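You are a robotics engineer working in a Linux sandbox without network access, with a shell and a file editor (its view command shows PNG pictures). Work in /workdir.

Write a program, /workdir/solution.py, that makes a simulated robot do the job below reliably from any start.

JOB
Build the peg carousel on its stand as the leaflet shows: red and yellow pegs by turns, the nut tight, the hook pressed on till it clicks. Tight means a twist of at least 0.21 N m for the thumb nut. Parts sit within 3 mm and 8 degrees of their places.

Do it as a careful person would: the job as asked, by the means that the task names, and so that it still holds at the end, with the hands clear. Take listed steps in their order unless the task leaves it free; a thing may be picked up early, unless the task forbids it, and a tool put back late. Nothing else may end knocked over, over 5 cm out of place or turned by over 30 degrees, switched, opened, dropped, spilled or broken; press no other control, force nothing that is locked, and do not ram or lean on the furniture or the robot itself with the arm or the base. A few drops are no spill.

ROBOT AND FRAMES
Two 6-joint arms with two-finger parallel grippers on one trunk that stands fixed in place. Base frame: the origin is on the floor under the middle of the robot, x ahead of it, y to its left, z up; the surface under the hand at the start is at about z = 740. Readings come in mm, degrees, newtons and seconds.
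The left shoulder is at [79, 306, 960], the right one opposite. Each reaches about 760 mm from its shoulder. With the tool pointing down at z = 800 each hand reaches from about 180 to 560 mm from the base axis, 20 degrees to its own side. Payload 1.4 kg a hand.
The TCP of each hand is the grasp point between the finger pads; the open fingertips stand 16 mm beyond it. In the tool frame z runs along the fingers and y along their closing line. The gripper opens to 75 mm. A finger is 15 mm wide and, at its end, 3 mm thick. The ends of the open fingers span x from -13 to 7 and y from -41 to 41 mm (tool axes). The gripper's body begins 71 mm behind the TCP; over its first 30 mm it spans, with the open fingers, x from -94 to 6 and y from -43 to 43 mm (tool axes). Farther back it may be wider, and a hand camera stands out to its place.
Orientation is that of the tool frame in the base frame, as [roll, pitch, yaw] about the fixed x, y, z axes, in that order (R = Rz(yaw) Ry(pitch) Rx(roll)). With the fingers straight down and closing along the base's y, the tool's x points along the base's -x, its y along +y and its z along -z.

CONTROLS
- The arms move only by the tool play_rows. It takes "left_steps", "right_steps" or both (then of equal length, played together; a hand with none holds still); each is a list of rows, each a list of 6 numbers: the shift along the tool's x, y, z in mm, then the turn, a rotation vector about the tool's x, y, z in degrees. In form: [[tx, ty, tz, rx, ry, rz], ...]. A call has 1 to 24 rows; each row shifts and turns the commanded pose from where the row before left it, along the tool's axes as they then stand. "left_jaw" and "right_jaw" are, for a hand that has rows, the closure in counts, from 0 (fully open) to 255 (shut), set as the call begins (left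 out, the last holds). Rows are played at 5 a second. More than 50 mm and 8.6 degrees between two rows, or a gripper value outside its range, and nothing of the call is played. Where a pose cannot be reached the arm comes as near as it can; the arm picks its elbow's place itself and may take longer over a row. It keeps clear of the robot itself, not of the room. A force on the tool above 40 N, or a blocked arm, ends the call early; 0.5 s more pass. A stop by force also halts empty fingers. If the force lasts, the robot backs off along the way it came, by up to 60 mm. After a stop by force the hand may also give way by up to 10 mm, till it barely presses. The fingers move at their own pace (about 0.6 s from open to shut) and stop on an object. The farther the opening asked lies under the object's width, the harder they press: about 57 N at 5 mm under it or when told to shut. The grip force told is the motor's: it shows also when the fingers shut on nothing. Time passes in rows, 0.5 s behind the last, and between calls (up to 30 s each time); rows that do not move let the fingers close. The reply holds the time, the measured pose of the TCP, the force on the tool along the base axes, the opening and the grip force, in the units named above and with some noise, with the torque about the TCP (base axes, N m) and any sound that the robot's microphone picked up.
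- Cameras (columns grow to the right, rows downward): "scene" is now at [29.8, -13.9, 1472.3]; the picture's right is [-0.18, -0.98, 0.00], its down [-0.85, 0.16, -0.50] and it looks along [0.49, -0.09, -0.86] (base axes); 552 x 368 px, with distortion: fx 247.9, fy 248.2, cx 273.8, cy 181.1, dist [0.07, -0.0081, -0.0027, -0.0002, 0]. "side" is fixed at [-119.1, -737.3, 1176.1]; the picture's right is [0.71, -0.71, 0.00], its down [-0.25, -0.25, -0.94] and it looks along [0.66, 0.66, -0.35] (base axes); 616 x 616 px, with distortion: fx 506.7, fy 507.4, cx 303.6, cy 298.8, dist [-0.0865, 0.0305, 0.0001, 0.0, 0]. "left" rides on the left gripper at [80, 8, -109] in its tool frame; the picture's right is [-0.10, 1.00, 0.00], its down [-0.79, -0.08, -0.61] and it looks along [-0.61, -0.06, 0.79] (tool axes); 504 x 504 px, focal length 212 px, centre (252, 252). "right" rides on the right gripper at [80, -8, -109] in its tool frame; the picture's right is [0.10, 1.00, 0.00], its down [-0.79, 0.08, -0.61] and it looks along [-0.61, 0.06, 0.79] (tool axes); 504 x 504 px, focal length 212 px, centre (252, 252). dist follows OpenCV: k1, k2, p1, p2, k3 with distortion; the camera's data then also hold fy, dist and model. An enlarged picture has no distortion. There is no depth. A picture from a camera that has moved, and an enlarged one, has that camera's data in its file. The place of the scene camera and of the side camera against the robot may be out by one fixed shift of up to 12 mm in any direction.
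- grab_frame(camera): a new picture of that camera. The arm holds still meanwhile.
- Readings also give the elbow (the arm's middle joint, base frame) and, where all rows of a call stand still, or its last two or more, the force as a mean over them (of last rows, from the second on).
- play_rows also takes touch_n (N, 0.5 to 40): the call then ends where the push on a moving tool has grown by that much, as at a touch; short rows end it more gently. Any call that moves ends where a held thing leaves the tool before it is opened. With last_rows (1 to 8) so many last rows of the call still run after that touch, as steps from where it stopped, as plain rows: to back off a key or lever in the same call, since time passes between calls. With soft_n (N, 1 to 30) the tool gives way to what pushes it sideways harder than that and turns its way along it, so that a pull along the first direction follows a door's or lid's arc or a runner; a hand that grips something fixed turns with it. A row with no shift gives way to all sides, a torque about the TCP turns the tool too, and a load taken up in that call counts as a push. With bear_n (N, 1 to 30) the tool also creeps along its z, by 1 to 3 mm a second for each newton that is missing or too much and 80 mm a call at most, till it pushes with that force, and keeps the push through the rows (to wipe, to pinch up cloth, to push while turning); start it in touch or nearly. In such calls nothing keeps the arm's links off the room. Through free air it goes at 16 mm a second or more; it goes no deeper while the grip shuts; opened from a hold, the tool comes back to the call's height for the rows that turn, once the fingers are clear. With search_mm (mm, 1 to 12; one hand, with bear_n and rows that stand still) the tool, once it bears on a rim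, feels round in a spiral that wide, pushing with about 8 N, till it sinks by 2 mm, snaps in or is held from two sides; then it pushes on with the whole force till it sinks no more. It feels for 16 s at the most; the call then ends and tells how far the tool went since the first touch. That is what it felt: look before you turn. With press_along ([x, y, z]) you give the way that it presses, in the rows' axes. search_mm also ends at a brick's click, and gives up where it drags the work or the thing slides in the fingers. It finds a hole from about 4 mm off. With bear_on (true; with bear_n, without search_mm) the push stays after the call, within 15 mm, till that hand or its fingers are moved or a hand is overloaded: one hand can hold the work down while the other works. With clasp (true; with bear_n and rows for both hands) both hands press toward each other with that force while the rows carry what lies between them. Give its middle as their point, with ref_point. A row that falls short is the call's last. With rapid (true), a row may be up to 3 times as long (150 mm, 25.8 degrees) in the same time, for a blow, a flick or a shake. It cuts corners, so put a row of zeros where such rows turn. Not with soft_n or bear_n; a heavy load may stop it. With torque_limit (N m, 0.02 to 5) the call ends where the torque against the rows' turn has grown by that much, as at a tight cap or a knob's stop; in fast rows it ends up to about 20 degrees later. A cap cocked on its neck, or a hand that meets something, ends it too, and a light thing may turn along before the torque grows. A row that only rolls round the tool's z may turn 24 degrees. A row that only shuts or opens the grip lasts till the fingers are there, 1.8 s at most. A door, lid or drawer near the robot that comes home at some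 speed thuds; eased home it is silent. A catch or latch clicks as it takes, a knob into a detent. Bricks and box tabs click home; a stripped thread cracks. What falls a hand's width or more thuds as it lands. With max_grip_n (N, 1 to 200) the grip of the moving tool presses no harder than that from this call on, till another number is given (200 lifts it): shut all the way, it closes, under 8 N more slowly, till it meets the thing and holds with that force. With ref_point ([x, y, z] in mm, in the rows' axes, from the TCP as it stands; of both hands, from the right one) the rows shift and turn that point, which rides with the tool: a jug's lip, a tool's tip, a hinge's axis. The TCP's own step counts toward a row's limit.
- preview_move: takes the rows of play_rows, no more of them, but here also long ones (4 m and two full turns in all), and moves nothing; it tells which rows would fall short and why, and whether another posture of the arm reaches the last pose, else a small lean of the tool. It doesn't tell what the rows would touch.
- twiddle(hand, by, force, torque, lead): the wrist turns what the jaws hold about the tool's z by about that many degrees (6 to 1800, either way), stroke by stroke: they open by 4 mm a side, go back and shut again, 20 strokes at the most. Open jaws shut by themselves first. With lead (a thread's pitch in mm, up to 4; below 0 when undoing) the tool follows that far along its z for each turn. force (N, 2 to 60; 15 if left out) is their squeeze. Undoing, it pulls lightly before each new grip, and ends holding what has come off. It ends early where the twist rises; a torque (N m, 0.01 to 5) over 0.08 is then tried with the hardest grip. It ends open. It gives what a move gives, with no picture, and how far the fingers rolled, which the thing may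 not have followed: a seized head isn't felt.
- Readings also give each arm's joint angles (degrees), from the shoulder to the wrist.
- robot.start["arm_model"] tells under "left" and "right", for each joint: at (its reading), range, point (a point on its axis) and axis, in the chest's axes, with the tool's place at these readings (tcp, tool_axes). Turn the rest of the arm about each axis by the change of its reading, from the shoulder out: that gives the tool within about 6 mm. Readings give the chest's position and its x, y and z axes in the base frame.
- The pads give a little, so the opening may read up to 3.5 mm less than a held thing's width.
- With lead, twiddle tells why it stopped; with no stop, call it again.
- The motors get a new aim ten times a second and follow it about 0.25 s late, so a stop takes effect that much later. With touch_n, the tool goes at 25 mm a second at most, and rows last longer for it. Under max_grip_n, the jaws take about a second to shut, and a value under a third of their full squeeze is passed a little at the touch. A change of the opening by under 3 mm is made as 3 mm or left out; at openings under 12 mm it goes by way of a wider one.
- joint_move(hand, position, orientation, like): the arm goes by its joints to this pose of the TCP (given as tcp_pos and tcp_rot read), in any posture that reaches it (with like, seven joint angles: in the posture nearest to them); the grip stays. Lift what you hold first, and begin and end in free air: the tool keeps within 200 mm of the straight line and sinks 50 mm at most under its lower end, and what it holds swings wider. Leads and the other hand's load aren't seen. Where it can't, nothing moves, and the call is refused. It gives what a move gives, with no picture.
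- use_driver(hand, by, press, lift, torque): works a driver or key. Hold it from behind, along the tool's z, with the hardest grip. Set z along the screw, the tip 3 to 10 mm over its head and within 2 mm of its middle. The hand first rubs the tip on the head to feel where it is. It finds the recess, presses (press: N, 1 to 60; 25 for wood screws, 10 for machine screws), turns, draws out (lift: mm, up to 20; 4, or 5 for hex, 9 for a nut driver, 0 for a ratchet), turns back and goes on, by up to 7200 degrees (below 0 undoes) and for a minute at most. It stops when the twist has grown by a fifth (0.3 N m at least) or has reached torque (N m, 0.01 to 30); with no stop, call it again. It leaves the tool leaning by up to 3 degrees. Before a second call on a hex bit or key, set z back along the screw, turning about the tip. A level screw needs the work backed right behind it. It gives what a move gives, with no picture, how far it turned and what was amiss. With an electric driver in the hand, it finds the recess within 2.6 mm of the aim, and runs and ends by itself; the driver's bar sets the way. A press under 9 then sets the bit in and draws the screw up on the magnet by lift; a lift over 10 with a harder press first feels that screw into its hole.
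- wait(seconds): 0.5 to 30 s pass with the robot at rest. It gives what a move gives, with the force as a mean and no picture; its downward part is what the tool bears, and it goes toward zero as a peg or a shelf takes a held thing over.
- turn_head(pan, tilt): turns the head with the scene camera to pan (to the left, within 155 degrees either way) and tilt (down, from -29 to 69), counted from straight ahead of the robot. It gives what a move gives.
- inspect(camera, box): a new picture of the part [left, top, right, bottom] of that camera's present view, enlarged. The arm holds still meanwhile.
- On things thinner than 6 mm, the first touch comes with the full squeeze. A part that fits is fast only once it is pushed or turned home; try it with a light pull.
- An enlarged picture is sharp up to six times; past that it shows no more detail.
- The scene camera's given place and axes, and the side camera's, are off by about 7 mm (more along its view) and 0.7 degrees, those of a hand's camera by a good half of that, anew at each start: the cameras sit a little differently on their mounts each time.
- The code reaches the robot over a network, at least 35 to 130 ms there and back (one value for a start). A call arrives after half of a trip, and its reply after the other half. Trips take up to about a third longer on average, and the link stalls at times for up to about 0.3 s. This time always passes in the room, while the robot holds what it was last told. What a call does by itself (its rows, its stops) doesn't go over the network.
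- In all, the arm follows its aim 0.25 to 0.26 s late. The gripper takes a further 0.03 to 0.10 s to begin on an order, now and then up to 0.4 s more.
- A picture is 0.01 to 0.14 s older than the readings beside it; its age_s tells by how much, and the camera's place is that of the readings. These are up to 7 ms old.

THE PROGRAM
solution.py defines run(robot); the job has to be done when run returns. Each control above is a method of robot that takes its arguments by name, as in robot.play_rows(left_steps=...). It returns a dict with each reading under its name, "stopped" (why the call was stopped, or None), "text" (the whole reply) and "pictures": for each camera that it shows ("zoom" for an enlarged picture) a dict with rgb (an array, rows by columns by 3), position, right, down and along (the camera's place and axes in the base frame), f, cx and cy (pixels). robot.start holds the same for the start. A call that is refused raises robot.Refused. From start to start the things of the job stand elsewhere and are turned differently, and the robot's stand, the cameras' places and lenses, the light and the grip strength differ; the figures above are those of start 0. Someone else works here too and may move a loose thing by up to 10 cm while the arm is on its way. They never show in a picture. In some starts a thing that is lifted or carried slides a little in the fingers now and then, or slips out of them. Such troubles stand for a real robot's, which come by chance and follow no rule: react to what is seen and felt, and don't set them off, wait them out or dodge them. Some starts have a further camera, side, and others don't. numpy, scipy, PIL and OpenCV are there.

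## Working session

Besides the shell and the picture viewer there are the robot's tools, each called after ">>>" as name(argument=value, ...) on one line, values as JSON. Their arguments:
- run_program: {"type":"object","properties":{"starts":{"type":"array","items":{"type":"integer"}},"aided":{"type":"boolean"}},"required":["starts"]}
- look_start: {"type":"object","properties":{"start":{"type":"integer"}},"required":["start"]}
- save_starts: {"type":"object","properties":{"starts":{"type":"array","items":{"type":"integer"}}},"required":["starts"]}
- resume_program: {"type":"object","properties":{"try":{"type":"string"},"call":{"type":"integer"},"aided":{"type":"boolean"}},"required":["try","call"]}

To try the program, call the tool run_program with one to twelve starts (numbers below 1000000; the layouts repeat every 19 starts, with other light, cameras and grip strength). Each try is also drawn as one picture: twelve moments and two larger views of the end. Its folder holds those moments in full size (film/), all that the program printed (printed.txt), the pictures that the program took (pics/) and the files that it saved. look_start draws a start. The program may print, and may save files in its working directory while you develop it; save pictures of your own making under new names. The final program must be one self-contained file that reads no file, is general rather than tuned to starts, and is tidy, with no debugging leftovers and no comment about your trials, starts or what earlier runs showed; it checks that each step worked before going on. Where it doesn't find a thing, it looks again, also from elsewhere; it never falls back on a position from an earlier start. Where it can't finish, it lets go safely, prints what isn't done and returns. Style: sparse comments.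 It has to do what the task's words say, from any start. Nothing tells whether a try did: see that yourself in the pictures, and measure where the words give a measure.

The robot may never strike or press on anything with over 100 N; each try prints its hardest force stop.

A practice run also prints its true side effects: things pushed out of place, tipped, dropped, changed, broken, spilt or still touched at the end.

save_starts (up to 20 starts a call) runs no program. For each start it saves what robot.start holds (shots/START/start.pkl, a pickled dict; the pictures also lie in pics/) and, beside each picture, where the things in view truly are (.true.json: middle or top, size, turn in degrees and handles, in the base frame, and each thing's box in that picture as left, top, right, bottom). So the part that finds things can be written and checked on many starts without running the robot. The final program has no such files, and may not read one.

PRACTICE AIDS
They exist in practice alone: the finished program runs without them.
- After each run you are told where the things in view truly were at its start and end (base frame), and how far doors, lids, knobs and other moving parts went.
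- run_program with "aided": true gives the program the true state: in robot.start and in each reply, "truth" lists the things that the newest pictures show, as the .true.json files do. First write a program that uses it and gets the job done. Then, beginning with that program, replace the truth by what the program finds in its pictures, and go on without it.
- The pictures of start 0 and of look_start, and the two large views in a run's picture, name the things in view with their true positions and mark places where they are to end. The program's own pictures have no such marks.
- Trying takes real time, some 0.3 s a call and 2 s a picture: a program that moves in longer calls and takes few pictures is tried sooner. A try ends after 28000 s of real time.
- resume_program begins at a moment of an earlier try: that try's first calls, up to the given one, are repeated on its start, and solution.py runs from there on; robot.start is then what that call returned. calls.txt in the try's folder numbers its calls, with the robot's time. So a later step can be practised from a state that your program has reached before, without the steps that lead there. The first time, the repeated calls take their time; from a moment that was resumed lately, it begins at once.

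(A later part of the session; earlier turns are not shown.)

>>> run_program(starts=[90,109,78,87,76,79,81,82,83,86,94,93])

```text
start 90: the program ran to its end; ended at 3353 s after 1679 calls; force stops 0; side effects: none; picture: runs/033_start90/film.png
truly, at the start (base frame, mm): carousel arm middle [425.0, 216.0, 763.0], turned -90.0 degrees; carousel arm middle [499.0, 263.0, 760.0], turned 111.0 degrees; carousel arm middle [566.0, 76.0, 755.0], turned -21.0 degrees; carousel arm middle [563.0, 216.0, 763.0], turned -90.0 degrees; carousel arm middle [609.0, 216.0, 763.0], turned -90.0 degrees; carousel arm middle [711.0, 178.0, 759.0], turned -109.0 degrees; hub cover middle [675.0, -337.0, 757.0], turned 167.0 degrees; red hanging peg middle [504.0, -163.0, 781.0], turned 48.0 degrees; red hanging peg middle [535.0, -319.0, 781.0], turned -147.0 degrees; red hanging peg middle [505.0, -370.0, 787.0], turned -90.0 degrees; yellow hanging peg middle [460.0, -256.0, 781.0], turned 106.0 degrees; yellow hanging peg middle [376.0, -322.0, 758.0], turned -180.0 degrees; yellow hanging peg middle [464.0, -359.0, 781.0], turned -103.0 degrees; thumb nut middle [643.0, -216.0, 754.0], turned -58.0 degrees; swivel hook middle [628.0, -156.0, 756.0], turned -153.0 degrees; carousel hub middle [560.0, -50.0, 828.0], turned -90.0 degrees
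truly, at the end (base frame, mm): carousel arm middle [629.0, -12.0, 811.0], turned 29.0 degrees; carousel arm middle [563.0, 29.0, 811.0], turned 88.0 degrees; carousel arm middle [627.0, -91.0, 811.0], turned -32.0 degrees; carousel arm middle [559.0, -128.0, 811.0], turned -91.0 degrees; carousel arm middle [493.0, -9.0, 811.0], turned 149.0 degrees; carousel arm middle [491.0, -88.0, 811.0], turned -151.0 degrees; hub cover middle [560.0, -50.0, 830.0], turned -91.0 degrees; red hanging peg middle [557.0, -174.0, 800.0], turned 89.0 degrees; red hanging peg middle [669.0, 10.0, 800.0], turned -152.0 degrees; red hanging peg middle [455.0, 15.0, 800.0], turned -32.0 degrees; yellow hanging peg middle [665.0, -114.0, 800.0], turned -32.0 degrees; yellow hanging peg middle [565.0, 74.0, 800.0], turned 89.0 degrees; yellow hanging peg middle [452.0, -110.0, 800.0], turned 29.0 degrees; thumb nut middle [560.0, -50.0, 843.0], turned -175.0 degrees; swivel hook middle [560.0, -50.0, 891.0], turned 150.0 degrees
UNDONE []

start 109: the program ran to its end; ended at 3700 s after 2089 calls; force stops 0; side effects: none; picture: runs/033_start109/film.png
truly, at the start (base frame, mm): carousel arm middle [425.0, 216.0, 763.0], turned -90.0 degrees; carousel arm middle [499.0, 263.0, 760.0], turned 111.0 degrees; carousel arm middle [566.0, 76.0, 755.0], turned -21.0 degrees; carousel arm middle [563.0, 216.0, 763.0], turned -90.0 degrees; carousel arm middle [609.0, 216.0, 763.0], turned -90.0 degrees; carousel arm middle [711.0, 178.0, 759.0], turned -109.0 degrees; hub cover middle [675.0, -337.0, 757.0], turned 167.0 degrees; red hanging peg middle [504.0, -163.0, 781.0], turned 48.0 degrees; red hanging peg middle [535.0, -319.0, 781.0], turned -147.0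 degrees; red hanging peg middle [505.0, -370.0, 787.0], turned -90.0 degrees; yellow hanging peg middle [460.0, -256.0, 781.0], turned 106.0 degrees; yellow hanging peg middle [376.0, -322.0, 758.0], turned -180.0 degrees; yellow hanging peg middle [464.0, -359.0, 781.0], turned -103.0 degrees; thumb nut middle [643.0, -216.0, 754.0], turned -58.0 degrees; swivel hook middle [628.0, -156.0, 756.0], turned -153.0 degrees
truly, at the end (base frame, mm): carousel arm middle [628.0, -11.0, 811.0], turned 31.0 degrees; carousel arm middle [560.0, 29.0, 811.0], turned 91.0 degrees; carousel arm middle [627.0, -90.0, 811.0], turned -31.0 degrees; carousel arm middle [559.0, -129.0, 811.0], turned -90.0 degrees; carousel arm middle [492.0, -90.0, 811.0], turned -149.0 degrees; carousel arm middle [492.0, -11.0, 811.0], turned 151.0 degrees; hub cover middle [560.0, -50.0, 830.0], turned 146.0 degrees; red hanging peg middle [453.0, 12.0, 800.0], turned 151.0 degrees; red hanging peg middle [559.0, -173.0, 800.0], turned -90.0 degrees; red hanging peg middle [666.0, 12.0, 800.0], turned 31.0 degrees; yellow hanging peg middle [666.0, -113.0, 800.0], turned 149.0 degrees; yellow hanging peg middle [559.0, 73.0, 800.0], turned 91.0 degrees; yellow hanging peg middle [453.0, -114.0, 800.0], turned 30.0 degrees; thumb nut middle [560.0, -50.0, 843.0], turned -96.0 degrees; swivel hook middle [560.0, -50.0, 891.0], turned 150.0 degrees
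UNDONE []

start 78: the program ran to its end; ended at 1801 s after 1157 calls; force stops 0; side effects: none; picture: runs/033_start78/film.png
truly, at the start (base frame, mm): carousel arm middle [461.0, 113.0, 755.0], turned -87.0 degrees; carousel arm middle [463.0, 330.0, 758.0], turned 87.0 degrees; carousel arm middle [538.0, 262.0, 763.0], turned -79.0 degrees; carousel arm middle [660.0, 295.0, 763.0], turned 142.0 degrees; carousel arm middle [564.0, 146.0, 755.0], turned 162.0 degrees; carousel arm middle [652.0, 150.0, 755.0], turned -92.0 degrees; hub cover middle [623.0, -317.0, 757.0], turned 103.0 degrees; red hanging peg middle [478.0, -190.0, 781.0], turned -134.0 degrees; red hanging peg middle [505.0, -270.0, 787.0], turned -90.0 degrees; red hanging peg middle [532.0, -389.0, 781.0], turned -82.0 degrees; yellow hanging peg middle [408.0, -196.0, 781.0], turned 49.0 degrees; yellow hanging peg middle [462.0, -277.0, 781.0], turned -4.0 degrees; yellow hanging peg middle [413.0, -359.0, 781.0], turned -4.0 degrees; thumb nut middle [625.0, -170.0, 754.0], turned -170.0 degrees; swivel hook middle [557.0, -222.0, 757.0], turned -175.0 degrees; carousel hub middle [560.0, 0.0, 828.0], turned -90.0 degrees
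truly, at the end (base frame, mm): carousel arm middle [558.0, -79.0, 811.0], turned -91.0 degrees; carousel arm middle [626.0, -43.0, 811.0], turned -33.0 degrees; carousel arm middle [564.0, 78.0, 811.0], turned 86.0 degrees; carousel arm middle [494.0, 42.0, 811.0], turned 147.0 degrees; carousel arm middle [630.0, 37.0, 811.0], turned 28.0 degrees; carousel arm middle [491.0, -37.0, 811.0], turned -152.0 degrees; hub cover middle [561.0, 0.0, 830.0], turned 179.0 degrees; red hanging peg middle [456.0, 66.0, 800.0], turned -33.0 degrees; red hanging peg middle [669.0, 58.0, 800.0], turned -152.0 degrees; red hanging peg middle [557.0, -123.0, 800.0], turned -92.0 degrees; yellow hanging peg middle [567.0, 124.0, 800.0], turned 86.0 degrees; yellow hanging peg middle [451.0, -58.0, 800.0], turned 28.0 degrees; yellow hanging peg middle [665.0, -67.0, 800.0], turned -33.0 degrees; thumb nut middle [560.0, 0.0, 843.0], turned -162.0 degrees; swivel hook middle [560.0, 0.0, 891.0], turned 148.0 degrees
UNDONE []

start 87: the program ran to its end; ended at 2034 s after 1292 calls; force stops 0; side effects: none; picture: runs/033_start87/film.png
truly, at the start (base frame, mm): carousel arm middle [464.0, 186.0, 755.0], turned -161.0 degrees; carousel arm middle [421.0, 316.0, 763.0], turned -90.0 degrees; carousel arm middle [467.0, 316.0, 763.0], turned -90.0 degrees; carousel arm middle [513.0, 316.0, 763.0], turned -90.0 degrees; carousel arm middle [612.0, 165.0, 755.0], turned -10.0 degrees; carousel arm middle [641.0, 322.0, 750.0], turned -179.0 degrees; hub cover middle [640.0, -265.0, 757.0], turned 86.0 degrees; red hanging peg middle [511.0, -80.0, 781.0], turned -161.0 degrees; red hanging peg middle [492.0, -233.0, 781.0], turned -106.0 degrees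; red hanging peg middle [455.0, -270.0, 787.0], turned -90.0 degrees; yellow hanging peg middle [370.0, -73.0, 781.0], turned -156.0 degrees; yellow hanging peg middle [383.0, -224.0, 757.0], turned -98.0 degrees; yellow hanging peg middle [385.0, -270.0, 787.0], turned -90.0 degrees; thumb nut middle [612.0, -94.0, 754.0], turned -139.0 degrees; swivel hook middle [560.0, -173.0, 756.0], turned 75.0 degrees; carousel hub middle [510.0, 50.0, 828.0], turned -90.0 degrees
truly, at the end (base frame, mm): carousel arm middle [579.0, 88.0, 811.0], turned 29.0 degrees; carousel arm middle [511.0, 129.0, 811.0], turned 89.0 degrees; carousel arm middle [442.0, 90.0, 811.0], turned 150.0 degrees; carousel arm middle [442.0, 11.0, 811.0], turned -150.0 degrees; carousel arm middle [577.0, 8.0, 811.0], turned -32.0 degrees; carousel arm middle [508.0, -29.0, 811.0], turned -91.0 degrees; hub cover middle [511.0, 50.0, 830.0], turned 10.0 degrees; red hanging peg middle [403.0, 111.0, 800.0], turned -30.0 degrees; red hanging peg middle [509.0, -73.0, 800.0], turned -90.0 degrees; red hanging peg middle [618.0, 110.0, 800.0], turned -151.0 degrees; yellow hanging peg middle [403.0, -11.0, 800.0], turned -150.0 degrees; yellow hanging peg middle [614.0, -15.0, 800.0], turned 148.0 degrees; yellow hanging peg middle [511.0, 173.0, 800.0], turned 89.0 degrees; thumb nut middle [510.0, 50.0, 843.0], turned -129.0 degrees; swivel hook middle [510.0, 50.0, 891.0], turned 148.0 degrees
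UNDONE []

start 76: the program ran to its end; ended at 1858 s after 1316 calls; force stops 0; side effects: none; picture: runs/033_start76/film.png
truly, at the start (base frame, mm): carousel arm middle [470.0, 165.0, 755.0], turned 10.0 degrees; carousel arm middle [483.0, 28.0, 755.0], turned -145.0 degrees; carousel arm middle [469.0, 256.0, 755.0], turned -5.0 degrees; carousel arm middle [563.0, 166.0, 763.0], turned -90.0 degrees; carousel arm middle [645.0, 45.0, 755.0], turned 10.0 degrees; carousel arm middle [703.0, 194.0, 759.0], turned 171.0 degrees; hub cover middle [656.0, -406.0, 757.0], turned 117.0 degrees; red hanging peg middle [484.0, -290.0, 786.0], turned 47.0 degrees; red hanging peg middle [505.0, -370.0, 787.0], turned -90.0 degrees; red hanging peg middle [538.0, -471.0, 781.0], turned 113.0 degrees; yellow hanging peg middle [435.0, -320.0, 787.0], turned -90.0 degrees; yellow hanging peg middle [415.0, -414.0, 786.0], turned -43.0 degrees; yellow hanging peg middle [433.0, -481.0, 781.0], turned -95.0 degrees; thumb nut middle [618.0, -190.0, 754.0], turned 139.0 degrees; swivel hook middle [580.0, -300.0, 789.0], turned -90.0 degrees
truly, at the end (base frame, mm): carousel arm middle [559.0, -179.0, 811.0], turned -90.0 degrees; carousel arm middle [629.0, -62.0, 811.0], turned 30.0 degrees; carousel arm middle [627.0, -141.0, 811.0], turned -31.0 degrees; carousel arm middle [491.0, -138.0, 811.0], turned -150.0 degrees; carousel arm middle [561.0, -21.0, 811.0], turned 90.0 degrees; carousel arm middle [492.0, -61.0, 811.0], turned 151.0 degrees; hub cover middle [560.0, -101.0, 830.0], turned 97.0 degrees; red hanging peg middle [560.0, -223.0, 800.0], turned 90.0 degrees; red hanging peg middle [477.0, 70.0, 757.0], turned 166.0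 degrees; red hanging peg middle [452.0, -39.0, 800.0], turned 151.0 degrees; yellow hanging peg middle [667.0, -163.0, 800.0], turned -31.0 degrees; yellow hanging peg middle [562.0, 24.0, 800.0], turned -90.0 degrees; yellow hanging peg middle [452.0, -160.0, 800.0], turned 30.0 degrees; thumb nut middle [560.0, -100.0, 843.0], turned 110.0 degrees; swivel hook middle [560.0, -100.0, 891.0], turned -151.0 degrees
UNDONE ['1 x red not in place']

start 79: the program ran to its end; ended at 1697 s after 1113 calls; force stops 0; side effects: none; picture: runs/033_start79/film.png
truly, at the start (base frame, mm): carousel arm middle [376.0, 141.0, 755.0], turned -179.0 degrees; carousel arm middle [539.0, 372.0, 755.0], turned 1.0 degrees; carousel arm middle [467.0, 266.0, 763.0], turned -90.0 degrees; carousel arm middle [674.0, 322.0, 750.0], turned 112.0 degrees; carousel arm middle [381.0, 278.0, 763.0], turned 151.0 degrees; carousel arm middle [597.0, 145.0, 755.0], turned -137.0 degrees; hub cover middle [648.0, -304.0, 757.0], turned -160.0 degrees; red hanging peg middle [436.0, -168.0, 781.0], turned -150.0 degrees; red hanging peg middle [499.0, -279.0, 781.0], turned 83.0 degrees; red hanging peg middle [502.0, -360.0, 781.0], turned 97.0 degrees; yellow hanging peg middle [368.0, -191.0, 787.0], turned 101.0 degrees; yellow hanging peg middle [385.0, -270.0, 787.0], turned -90.0 degrees; yellow hanging peg middle [387.0, -367.0, 781.0], turned 171.0 degrees; thumb nut middle [552.0, -213.0, 754.0], turned 174.0 degrees; swivel hook middle [519.0, -135.0, 756.0], turned -33.0 degrees
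truly, at the end (base frame, mm): carousel arm middle [577.0, 40.0, 811.0], turned 31.0 degrees; carousel arm middle [508.0, -79.0, 811.0], turned -91.0 degrees; carousel arm middle [577.0, -39.0, 811.0], turned -30.0 degrees; carousel arm middle [441.0, -39.0, 811.0], turned -150.0 degrees; carousel arm middle [509.0, 78.0, 811.0], turned 91.0 degrees; carousel arm middle [442.0, 40.0, 811.0], turned 150.0 degrees; hub cover middle [510.0, 0.0, 830.0], turned -116.0 degrees; red hanging peg middle [616.0, 63.0, 800.0], turned -150.0 degrees; red hanging peg middle [508.0, -124.0, 800.0], turned 89.0 degrees; red hanging peg middle [403.0, 62.0, 800.0], turned 150.0 degrees; yellow hanging peg middle [403.0, -61.0, 800.0], turned -150.0 degrees; yellow hanging peg middle [616.0, -62.0, 800.0], turned -30.0 degrees; yellow hanging peg middle [509.0, 124.0, 800.0], turned 91.0 degrees; thumb nut middle [509.0, 0.0, 843.0], turned -172.0 degrees; swivel hook middle [509.0, 0.0, 891.0], turned 150.0 degrees
UNDONE []

start 81: the program ran to its end; ended at 1406 s after 903 calls; force stops 0; side effects: none; picture: runs/033_start81/film.png
truly, at the start (base frame, mm): carousel arm middle [325.0, 466.0, 763.0], turned -90.0 degrees; carousel arm middle [371.0, 466.0, 763.0], turned -90.0 degrees; carousel arm middle [512.0, 512.0, 762.0], turned -87.0 degrees; carousel arm middle [525.0, 357.0, 755.0], turned 1.0 degrees; carousel arm middle [356.0, 358.0, 755.0], turned 23.0 degrees; carousel arm middle [609.0, 548.0, 750.0], turned -100.0 degrees; hub cover middle [621.0, -96.0, 755.0], turned 118.0 degrees; red hanging peg middle [397.0, 50.0, 781.0], turned -35.0 degrees; red hanging peg middle [444.0, -56.0, 781.0], turned -56.0 degrees; red hanging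 peg middle [379.0, -138.0, 781.0], turned 116.0 degrees; yellow hanging peg middle [356.0, 54.0, 781.0], turned 149.0 degrees; yellow hanging peg middle [280.0, -63.0, 781.0], turned 1.0 degrees; yellow hanging peg middle [288.0, -134.0, 781.0], turned 13.0 degrees; thumb nut middle [513.0, 28.0, 754.0], turned 73.0 degrees; swivel hook middle [499.0, 76.0, 756.0], turned -20.0 degrees; carousel hub middle [460.0, 200.0, 828.0], turned -90.0 degrees
truly, at the end (base frame, mm): carousel arm middle [462.0, 278.0, 811.0], turned 89.0 degrees; carousel arm middle [458.0, 121.0, 811.0], turned -91.0 degrees; carousel arm middle [393.0, 241.0, 811.0], turned 148.0 degrees; carousel arm middle [527.0, 159.0, 811.0], turned -31.0 degrees; carousel arm middle [529.0, 238.0, 811.0], turned 29.0 degrees; carousel arm middle [391.0, 162.0, 811.0], turned -151.0 degrees; hub cover middle [460.0, 199.0, 830.0], turned 110.0 degrees; red hanging peg middle [356.0, 265.0, 800.0], turned -33.0 degrees; red hanging peg middle [457.0, 76.0, 800.0], turned -90.0 degrees; red hanging peg middle [568.0, 260.0, 800.0], turned 29.0 degrees; yellow hanging peg middle [463.0, 323.0, 800.0], turned 88.0 degrees; yellow hanging peg middle [566.0, 136.0, 800.0], turned -31.0 degrees; yellow hanging peg middle [352.0, 140.0, 800.0], turned 30.0 degrees; thumb nut middle [460.0, 200.0, 843.0], turned 47.0 degrees; swivel hook middle [460.0, 200.0, 891.0], turned 29.0 degrees
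UNDONE []

start 82: the program ran to its end; ended at 1870 s after 1185 calls; force stops 0; side effects: none; picture: runs/033_start82/film.png
truly, at the start (base frame, mm): carousel arm middle [510.0, 420.0, 755.0], turned -171.0 degrees; carousel arm middle [504.0, 193.0, 755.0], turned -176.0 degrees; carousel arm middle [614.0, 175.0, 755.0], turned -87.0 degrees; carousel arm middle [413.0, 298.0, 763.0], turned 81.0 degrees; carousel arm middle [559.0, 316.0, 763.0], turned -90.0 degrees; carousel arm middle [671.0, 397.0, 753.0], turned 61.0 degrees; hub cover middle [616.0, -182.0, 757.0], turned 176.0 degrees; red hanging peg middle [475.0, -56.0, 781.0], turned -139.0 degrees; red hanging peg middle [455.0, -220.0, 787.0], turned -90.0 degrees; red hanging peg middle [455.0, -270.0, 787.0], turned -90.0 degrees; yellow hanging peg middle [410.0, -87.0, 781.0], turned -50.0 degrees; yellow hanging peg middle [385.0, -220.0, 787.0], turned -90.0 degrees; yellow hanging peg middle [385.0, -270.0, 787.0], turned -90.0 degrees; thumb nut middle [593.0, -78.0, 754.0], turned -113.0 degrees; swivel hook middle [518.0, -175.0, 756.0], turned 34.0 degrees
truly, at the end (base frame, mm): carousel arm middle [576.0, 7.0, 811.0], turned -34.0 degrees; carousel arm middle [579.0, 88.0, 811.0], turned 29.0 degrees; carousel arm middle [443.0, 92.0, 811.0], turned 148.0 degrees; carousel arm middle [512.0, 129.0, 811.0], turned 89.0 degrees; carousel arm middle [506.0, -28.0, 811.0], turned -93.0 degrees; carousel arm middle [441.0, 13.0, 811.0], turned -152.0 degrees; hub cover middle [510.0, 50.0, 830.0], turned -90.0 degrees; red hanging peg middle [504.0, -73.0, 800.0], turned -93.0 degrees; red hanging peg middle [618.0, 109.0, 800.0], turned -151.0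 degrees; red hanging peg middle [406.0, 116.0, 800.0], turned -32.0 degrees; yellow hanging peg middle [400.0, -8.0, 800.0], turned 29.0 degrees; yellow hanging peg middle [613.0, -19.0, 800.0], turned -35.0 degrees; yellow hanging peg middle [513.0, 174.0, 800.0], turned 88.0 degrees; thumb nut middle [510.0, 50.0, 843.0], turned -85.0 degrees; swivel hook middle [510.0, 50.0, 891.0], turned 90.0 degrees
UNDONE []

start 83: the program ran to its end; ended at 1739 s after 1162 calls; force stops 0; side effects: none; picture: runs/033_start83/film.png
truly, at the start (base frame, mm): carousel arm middle [375.0, 316.0, 763.0], turned -90.0 degrees; carousel arm middle [421.0, 316.0, 763.0], turned -90.0 degrees; carousel arm middle [649.0, 410.0, 752.0], turned -1.0 degrees; carousel arm middle [578.0, 183.0, 755.0], turned 79.0 degrees; carousel arm middle [530.0, 332.0, 760.0], turned -3.0 degrees; carousel arm middle [412.0, 160.0, 755.0], turned 166.0 degrees; hub cover middle [638.0, -228.0, 757.0], turned 93.0 degrees; red hanging peg middle [513.0, -78.0, 781.0], turned -9.0 degrees; red hanging peg middle [527.0, -246.0, 781.0], turned 131.0 degrees; red hanging peg middle [455.0, -270.0, 787.0], turned -90.0 degrees; yellow hanging peg middle [415.0, -128.0, 781.0], turned -179.0 degrees; yellow hanging peg middle [385.0, -220.0, 787.0], turned -90.0 degrees; yellow hanging peg middle [385.0, -270.0, 787.0], turned -90.0 degrees; thumb nut middle [600.0, -150.0, 754.0], turned -90.0 degrees; swivel hook middle [584.0, -91.0, 756.0], turned 31.0 degrees; carousel hub middle [510.0, 50.0, 828.0], turned -90.0 degrees
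truly, at the end (base frame, mm): carousel arm middle [577.0, 9.0, 811.0], turned -32.0 degrees; carousel arm middle [512.0, 129.0, 811.0], turned 89.0 degrees; carousel arm middle [508.0, -28.0, 811.0], turned -92.0 degrees; carousel arm middle [443.0, 92.0, 811.0], turned 149.0 degrees; carousel arm middle [441.0, 13.0, 811.0], turned -151.0 degrees; carousel arm middle [579.0, 89.0, 811.0], turned 29.0 degrees; hub cover middle [511.0, 50.0, 830.0], turned -23.0 degrees; red hanging peg middle [618.0, 110.0, 800.0], turned -151.0 degrees; red hanging peg middle [506.0, -73.0, 800.0], turned 88.0 degrees; red hanging peg middle [405.0, 114.0, 800.0], turned -31.0 degrees; yellow hanging peg middle [402.0, -10.0, 800.0], turned -152.0 degrees; yellow hanging peg middle [616.0, -14.0, 800.0], turned -32.0 degrees; yellow hanging peg middle [512.0, 174.0, 800.0], turned -92.0 degrees; thumb nut middle [510.0, 51.0, 843.0], turned -110.0 degrees; swivel hook middle [510.0, 50.0, 891.0], turned 69.0 degrees
UNDONE []

start 86: the program ran to its end; ended at 1655 s after 1053 calls; force stops 0; side effects: none; picture: runs/033_start86/film.png
truly, at the start (base frame, mm): carousel arm middle [378.0, 178.0, 761.0], turned -98.0 degrees; carousel arm middle [421.0, 216.0, 763.0], turned -90.0 degrees; carousel arm middle [503.0, 126.0, 755.0], turned 180.0 degrees; carousel arm middle [484.0, 267.0, 760.0], turned 94.0 degrees; carousel arm middle [688.0, 270.0, 752.0], turned 35.0 degrees; carousel arm middle [663.0, 187.0, 757.0], turned 177.0 degrees; hub cover middle [618.0, -338.0, 757.0], turned 34.0 degrees; red hanging peg middle [425.0, -188.0, 781.0], turned 102.0 degrees; red hanging peg middle [428.0, -333.0, 781.0], turned -155.0 degrees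; red hanging peg middle [419.0, -383.0, 781.0], turned 30.0 degrees; yellow hanging peg middle [378.0, -206.0, 781.0], turned 169.0 degrees; yellow hanging peg middle [385.0, -308.0, 787.0], turned -87.0 degrees; yellow hanging peg middle [350.0, -395.0, 781.0], turned -128.0 degrees; thumb nut middle [582.0, -162.0, 754.0], turned 170.0 degrees; swivel hook middle [515.0, -168.0, 756.0], turned 67.0 degrees; carousel hub middle [510.0, -50.0, 828.0], turned -90.0 degrees
truly, at the end (base frame, mm): carousel arm middle [512.0, 29.0, 811.0], turned 87.0 degrees; carousel arm middle [508.0, -129.0, 811.0], turned -91.0 degrees; carousel arm middle [579.0, -13.0, 811.0], turned 27.0 degrees; carousel arm middle [576.0, -91.0, 811.0], turned -32.0 degrees; carousel arm middle [440.0, -88.0, 811.0], turned -151.0 degrees; carousel arm middle [443.0, -8.0, 811.0], turned 147.0 degrees; hub cover middle [509.0, -51.0, 830.0], turned 164.0 degrees; red hanging peg middle [405.0, 16.0, 800.0], turned 147.0 degrees; red hanging peg middle [619.0, 7.0, 800.0], turned -153.0 degrees; red hanging peg middle [506.0, -174.0, 800.0], turned 89.0 degrees; yellow hanging peg middle [401.0, -110.0, 800.0], turned -151.0 degrees; yellow hanging peg middle [614.0, -116.0, 800.0], turned -33.0 degrees; yellow hanging peg middle [515.0, 73.0, 800.0], turned -92.0 degrees; thumb nut middle [509.0, -50.0, 843.0], turned 145.0 degrees; swivel hook middle [509.0, -50.0, 891.0], turned 90.0 degrees
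UNDONE []

start 94: the program ran to its end; ended at 1788 s after 1128 calls; force stops 0; side effects: none; picture: runs/033_start94/film.png
truly, at the start (base frame, mm): carousel arm middle [375.0, 216.0, 763.0], turned -90.0 degrees; carousel arm middle [421.0, 216.0, 763.0], turned -90.0 degrees; carousel arm middle [486.0, 269.0, 762.0], turned -112.0 degrees; carousel arm middle [695.0, 293.0, 751.0], turned 94.0 degrees; carousel arm middle [579.0, 171.0, 758.0], turned -177.0 degrees; carousel arm middle [538.0, 101.0, 755.0], turned 3.0 degrees; hub cover middle [585.0, -350.0, 757.0], turned -90.0 degrees; red hanging peg middle [455.0, -270.0, 787.0], turned -90.0 degrees; red hanging peg middle [434.0, -324.0, 781.0], turned 178.0 degrees; red hanging peg middle [440.0, -438.0, 781.0], turned 99.0 degrees; yellow hanging peg middle [397.0, -216.0, 781.0], turned 135.0 degrees; yellow hanging peg middle [385.0, -320.0, 787.0], turned -90.0 degrees; yellow hanging peg middle [359.0, -396.0, 781.0], turned -109.0 degrees; thumb nut middle [600.0, -250.0, 754.0], turned -90.0 degrees; swivel hook middle [530.0, -250.0, 789.0], turned -90.0 degrees; carousel hub middle [510.0, -50.0, 828.0], turned -90.0 degrees
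truly, at the end (base frame, mm): carousel arm middle [511.0, 28.0, 811.0], turned 89.0 degrees; carousel arm middle [509.0, -129.0, 811.0], turned -90.0 degrees; carousel arm middle [579.0, -13.0, 811.0], turned 28.0 degrees; carousel arm middle [442.0, -11.0, 811.0], turned 150.0 degrees; carousel arm middle [442.0, -89.0, 811.0], turned -150.0 degrees; carousel arm middle [576.0, -92.0, 811.0], turned -32.0 degrees; hub cover middle [510.0, -50.0, 830.0], turned 159.0 degrees; red hanging peg middle [402.0, 12.0, 800.0], turned -30.0 degrees; red hanging peg middle [619.0, 8.0, 800.0], turned -153.0 degrees; red hanging peg middle [509.0, -173.0, 800.0], turned 90.0 degrees; yellow hanging peg middle [403.0, -112.0, 800.0], turned 30.0 degrees; yellow hanging peg middle [511.0, 73.0, 800.0], turned -91.0 degrees; yellow hanging peg middle [615.0, -115.0, 800.0], turned -33.0 degrees; thumb nut middle [510.0, -50.0, 843.0], turned -134.0 degrees; swivel hook middle [510.0, -50.0, 891.0], turned -171.0 degrees
UNDONE []

start 93: the program ran to its end; ended at 1615 s after 981 calls; force stops 0; side effects: none; picture: runs/033_start93/film.png
truly, at the start (base frame, mm): carousel arm middle [275.0, 516.0, 763.0], turned -90.0 degrees; carousel arm middle [366.0, 388.0, 755.0], turned 32.0 degrees; carousel arm middle [367.0, 516.0, 763.0], turned -90.0 degrees; carousel arm middle [524.0, 518.0, 754.0], turned -17.0 degrees; carousel arm middle [447.0, 622.0, 755.0], turned 11.0 degrees; carousel arm middle [483.0, 413.0, 755.0], turned 106.0 degrees; hub cover middle [673.0, 0.0, 748.0], turned 19.0 degrees; red hanging peg middle [331.0, 26.0, 757.0], turned -173.0 degrees; red hanging peg middle [410.0, -49.0, 781.0], turned -59.0 degrees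; red hanging peg middle [355.0, -70.0, 787.0], turned -90.0 degrees; yellow hanging peg middle [260.0, 69.0, 781.0], turned 176.0 degrees; yellow hanging peg middle [242.0, -23.0, 781.0], turned -163.0 degrees; yellow hanging peg middle [266.0, -106.0, 786.0], turned -48.0 degrees; thumb nut middle [494.0, 108.0, 754.0], turned -59.0 degrees; swivel hook middle [428.0, 145.0, 756.0], turned 112.0 degrees; carousel hub middle [410.0, 250.0, 828.0], turned -90.0 degrees
truly, at the end (base frame, mm): carousel arm middle [341.0, 212.0, 811.0], turned -151.0 degrees; carousel arm middle [477.0, 209.0, 811.0], turned -30.0 degrees; carousel arm middle [413.0, 329.0, 811.0], turned 88.0 degrees; carousel arm middle [409.0, 171.0, 811.0], turned -91.0 degrees; carousel arm middle [343.0, 291.0, 811.0], turned 149.0 degrees; carousel arm middle [479.0, 287.0, 811.0], turned 29.0 degrees; hub cover middle [411.0, 249.0, 830.0], turned 77.0 degrees; red hanging peg middle [519.0, 309.0, 800.0], turned -151.0 degrees; red hanging peg middle [305.0, 314.0, 800.0], turned -31.0 degrees; red hanging peg middle [409.0, 126.0, 800.0], turned -92.0 degrees; yellow hanging peg middle [415.0, 374.0, 800.0], turned -92.0 degrees; yellow hanging peg middle [302.0, 190.0, 800.0], turned -151.0 degrees; yellow hanging peg middle [516.0, 187.0, 800.0], turned 149.0 degrees; thumb nut middle [410.0, 250.0, 843.0], turned -1.0 degrees; swivel hook middle [410.0, 250.0, 891.0], turned 148.0 degrees
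UNDONE []
```

```bash
cd /workdir; for d in runs/033_*; do echo "== $d"; grep -E "TROUBLE|!!" $d/out.txt | grep -v "click" | cut -c1-140 | head -14; done
```

```text
== runs/033_start109
397 745s !! play_rows stopped in row 6 (left hand): the force on the tool changed by as much as was asked; the commanded pose now lies on th
458 870s !! play_rows stopped in row 2 (left hand): the force on the tool changed by as much as was asked; the commanded pose now lies on th
518 992s !! play_rows stopped in row 2 (left hand): the force on the tool changed by as much as was asked; the commanded pose now lies on th
548 1046s !! play_rows stopped in row 7 (left hand): the force on the tool changed by as much as was asked; the commanded pose now lies on t
676 1314s !! play_rows stopped in row 2 (left hand): the force on the tool changed by as much as was asked; the commanded pose now lies on t
710 1384s !! play_rows stopped in row 5 (left hand): the force on the tool changed by as much as was asked; the commanded pose now lies on t
772 1515s !! play_rows stopped in row 9 (left hand): the force on the tool changed by as much as was asked; the commanded pose now lies on t
817 1590s TROUBLE the fingers do not get round a arm  
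913 1808s TROUBLE a arm is out of reach  
1050 2124s TROUBLE the fingers missed a part  
1686 3106s !! play_rows None ['heard: snap'] 
1978 3564s TROUBLE no way on with a red  
== runs/033_start76
916 1416s !! play_rows None ['heard: snap'] 
1188 1814s TROUBLE zero-size array to reduction operation minimum which has no identity Traceback (most recent call last):
1199 1823s TROUBLE zero-size array to reduction operation minimum which has no identity Traceback (most recent call last):
1208 1823s TROUBLE zero-size array to reduction operation minimum which has no identity Traceback (most recent call last):
1217 1823s TROUBLE zero-size array to reduction operation minimum which has no identity Traceback (most recent call last):
1226 1823s TROUBLE zero-size array to reduction operation minimum which has no identity Traceback (most recent call last):
1235 1823s TROUBLE zero-size array to reduction operation minimum which has no identity Traceback (most recent call last):
1244 1823s TROUBLE zero-size array to reduction operation minimum which has no identity Traceback (most recent call last):
1253 1823s TROUBLE zero-size array to reduction operation minimum which has no identity Traceback (most recent call last):
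1262 1823s TROUBLE zero-size array to reduction operation minimum which has no identity Traceback (most recent call last):
1271 1823s TROUBLE zero-size array to reduction operation minimum which has no identity Traceback (most recent call last):
1280 1823s TROUBLE zero-size array to reduction operation minimum which has no identity Traceback (most recent call last):
1289 1823s TROUBLE zero-size array to reduction operation minimum which has no identity Traceback (most recent call last):
1298 1823s TROUBLE zero-size array to reduction operation minimum which has no identity Traceback (most recent call last):
== runs/033_start78
354 626s TROUBLE a pose is out of reach  
836 1321s !! play_rows None ['heard: snap'] 
== runs/033_start79
807 1252s !! play_rows None ['heard: snap'] 
== runs/033_start81
595 968s !! play_rows None ['heard: snap'] 
== runs/033_start82
762 1261s !! play_rows None ['heard: snap'] 
== runs/033_start83
239 415s TROUBLE the fingers do not get round a arm  
864 1312s !! play_rows None ['heard: snap'] 
== runs/033_start86
705 1136s !! play_rows None ['heard: snap'] 
== runs/033_start87
814 1226s !! play_rows None ['heard: snap'] 
== runs/033_start90
416 818s !! play_rows stopped in row 3 (left hand): the force on the tool changed by as much as was asked; the commanded pose now lies on th
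438 878s !! play_rows stopped in row 2 (left hand): the force on the tool changed by as much as was asked; the commanded pose now lies on th
562 1271s !! play_rows stopped in row 2 (left hand): the force on the tool changed by as much as was asked; the commanded pose now lies on t
592 1361s !! play_rows stopped in row 1 (left hand): the force on the tool changed by as much as was asked; the commanded pose now lies on t
614 1409s TROUBLE a arm is not where it was  
636 1491s !! play_rows stopped in row 1 (left hand): the force on the tool changed by as much as was asked; the commanded pose now lies on t
768 1903s !! play_rows stopped in row 7 (left hand): the force on the tool changed by as much as was asked; the commanded pose now lies on t
796 1996s !! play_rows stopped in row 7 (left hand): the force on the tool changed by as much as was asked; the commanded pose now lies on t
1302 2750s !! play_rows None ['heard: snap'] 
== runs/033_start93
629 1053s !! play_rows None ['heard: snap'] 
== runs/033_start94
183 335s TROUBLE the fingers do not get round a arm  
781 1252s !! play_rows None ['heard: snap'] 
```

```bash
cd /workdir; awk '$1>=1165 && $1<=1200 || $1 !~ /^[0-9]+$/' runs/033_start76/out.txt | cut -c1-200 | head -80
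```

```text
1165 1775s held red ['0.96'] [-0.35  0.11  0.66  0.04 -0.02 -0.28] 0.96 1.0  [v345]
1166 1776s travel left 28 -72.0 [-11.  63.  56.  84.  54. -73.] 
1169 1783s look left sup 0.83 0.83 n 1190 tries 0 doubt 4 [ 0.66  0.36 -1.49  0.38 -0.35 -0.42]  [v346]
1170 1783s offer 0.94 [ 0.51 -0.12  1.03  0.14  0.45 -0.15]  [v347]
1173 1786s offer 0.96 [-0.35 -0.03 -0.61 -0.82 -0.59 -0.04]  [v348]
1177 1791s grip width 16.5 of 17.0 [ 0.72 -0.14 -0.68 -0.19  0.19 -0.01] 
1179 1794s travel right 47 -2.1 [-95. -10. 105.  80.   0.   0.] 
1182 1805s held red ['0.98'] [-0.32 -0.07 -0.05  0.14  1.2   0.01] 0.98 1.0  [v349]
1182 1805s plan red held  left stop 8.3 cpu 0.4 
1182 1805s travel left 8 -16.0 [-17.  59.  68.  56.  29. -92.] 
1184 1808s look left sup 0.65 0.65 n 769 tries 4 doubt 4 [-0.35 -0.27  0.4   0.6   0.41 -0.37]  [v350]
1185 1808s held red ['0.98'] [-0.18 -0.01  0.08  0.08  0.18  0.06] 0.98 1.0  [v351]
1188 1814s STATE 1188 real 2449 
1188 1814s TROUBLE zero-size array to reduction operation minimum which has no identity Traceback (most recent call last):
  File "solution.py", line 3161, in build
    self.advance(step)
    ~~~~~~~~~~~~^^^^^^
  File "solution.py", line 3102, in advance
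    if self.move_easiest(due) or any(self.free(part) for part in due):
       ~~~~~~~~~~~~~~~~~^^^^^
  File "solution.py", line 3115, in move_easiest
    best = min(best, (self.plan(part), part), key=lambda b: b[0].cost)
                      ~~~~~~~~~^^^^^^
  File "solution.py", line 3011, in plan
    leg = Route(self.planner, part, goals, holder).first_leg(aside)
  File "solution.py", line 1745, in first_leg
    best = min(best, self.by_passing(best.cost))
                     ~~~~~~~~~~~~~~~^^^^^^^^^^^
  File "solution.py", line 1817, in by_passing
    rest = np.where(np.isfinite(onward[1 - h]), 0, NEVER) if then == 'fit' else laid if then == 'lay' else self.handed_back(h)
                                                                                                           ~~~~~~~~~~~~~~~~^^^
  File "solution.py", line 1796, in handed_back
    self.backs[h] = PASS + np.min([self.beside(g, True) + self.end.best(
                           ~~~~~~^^^^^^^^^^^^^^^^^^^^^^^^^^^^^^^^^^^^^^^
        np.where(mine & (unlike(grasps.T, grasps.T[g]) < 0.5), grasps.cost, NEVER))[0] for _, g in ends], 0)
        ^^^^^^^^^^^^^^^^^^^^^^^^^^^^^^^^^^^^^^^^^^^^^^^^^^^^^^^^^^^^^^^^^^^^^^^^^^^^^^^^^^^^^^^^^^^^^^^^^^^^
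    return _wrapreduction(a, np.minimum, 'min', axis, None, out,
                          keepdims=keepdims, initial=initial, where=where)
    return ufunc.reduce(obj, axis, dtype, out, **passkwargs)
           ~~~~~~~~~~~~^^^^^^^^^^^^^^^^^^^^^^^^^^^^^^^^^^^^^
ValueError: zero-size array to reduction operation minimum which has no identity
 
1188 1814s STATE 1188 real 2450 
1188 1814s travel left 30 -29.4 [ 95. -10. 105.  80.   0.   0.] 
1199 1823s scene 0.87 
1199 1823s board [ 0.07  0.02 -0.04  0.18 -0.13  0.07 -0.11 -0.01] 
1199 1823s hub [ 0.5   0.02  0.    0.    0.   -1.36] [ 0.99  0.89 40.  ] 
1199 1823s shows ('red', 150) 1.9 px [ 0.96  0.08 76.  ] 
1199 1823s shows ('red', 270) 0.5 px [ 0.95  0.08 80.  ] 
1199 1823s shows ('yellow', 210) 1.6 px [ 0.99  0.13 81.  ] 
1199 1823s shows ('yellow', 90) 2.2 px [ 1.  0. 80.] 
1199 1823s shows ('yellow', 330) 1.3 px [ 0.97  0.07 58.  ] 
1199 1823s survey [('red', [-87.0, 169.0, 14.0], 2)]  [v352]
1199 1823s STATE 1199 real 2460 
1199 1823s TROUBLE zero-size array to reduction operation minimum which has no identity Traceback (most recent call last):
  File "solution.py", line 3161, in build
    self.advance(step)
    ~~~~~~~~~~~~^^^^^^
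  File "solution.py", line 3102, in advance
    if self.move_easiest(due) or any(self.free(part) for part in due):
       ~~~~~~~~~~~~~~~~~^^^^^
  File "solution.py", line 3115, in move_easiest
    best = min(best, (self.plan(part), part), key=lambda b: b[0].cost)
                      ~~~~~~~~~^^^^^^
  File "solution.py", line 3011, in plan
    leg = Route(self.planner, part, goals, holder).first_leg(aside)
  File "solution.py", line 1745, in first_leg
    best = min(best, self.by_passing(best.cost))
                     ~~~~~~~~~~~~~~~^^^^^^^^^^^
  File "solution.py", line 1817, in by_passing
    rest = np.where(np.isfinite(onward[1 - h]), 0, NEVER) if then == 'fit' else laid if then == 'lay' else self.handed_back(h)
                                                                                                           ~~~~~~~~~~~~~~~~^^^
  File "solution.py", line 1796, in handed_back
    self.backs[h] = PASS + np.min([self.beside(g, True) + self.end.best(
                           ~~~~~~^^^^^^^^^^^^^^^^^^^^^^^^^^^^^^^^^^^^^^^
        np.where(mine & (unlike(grasps.T, grasps.T[g]) < 0.5), grasps.cost, NEVER))[0] for _, g in ends], 0)
        ^^^^^^^^^^^^^^^^^^^^^^^^^^^^^^^^^^^^^^^^^^^^^^^^^^^^^^^^^^^^^^^^^^^^^^^^^^^^^^^^^^^^^^^^^^^^^^^^^^^^
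```

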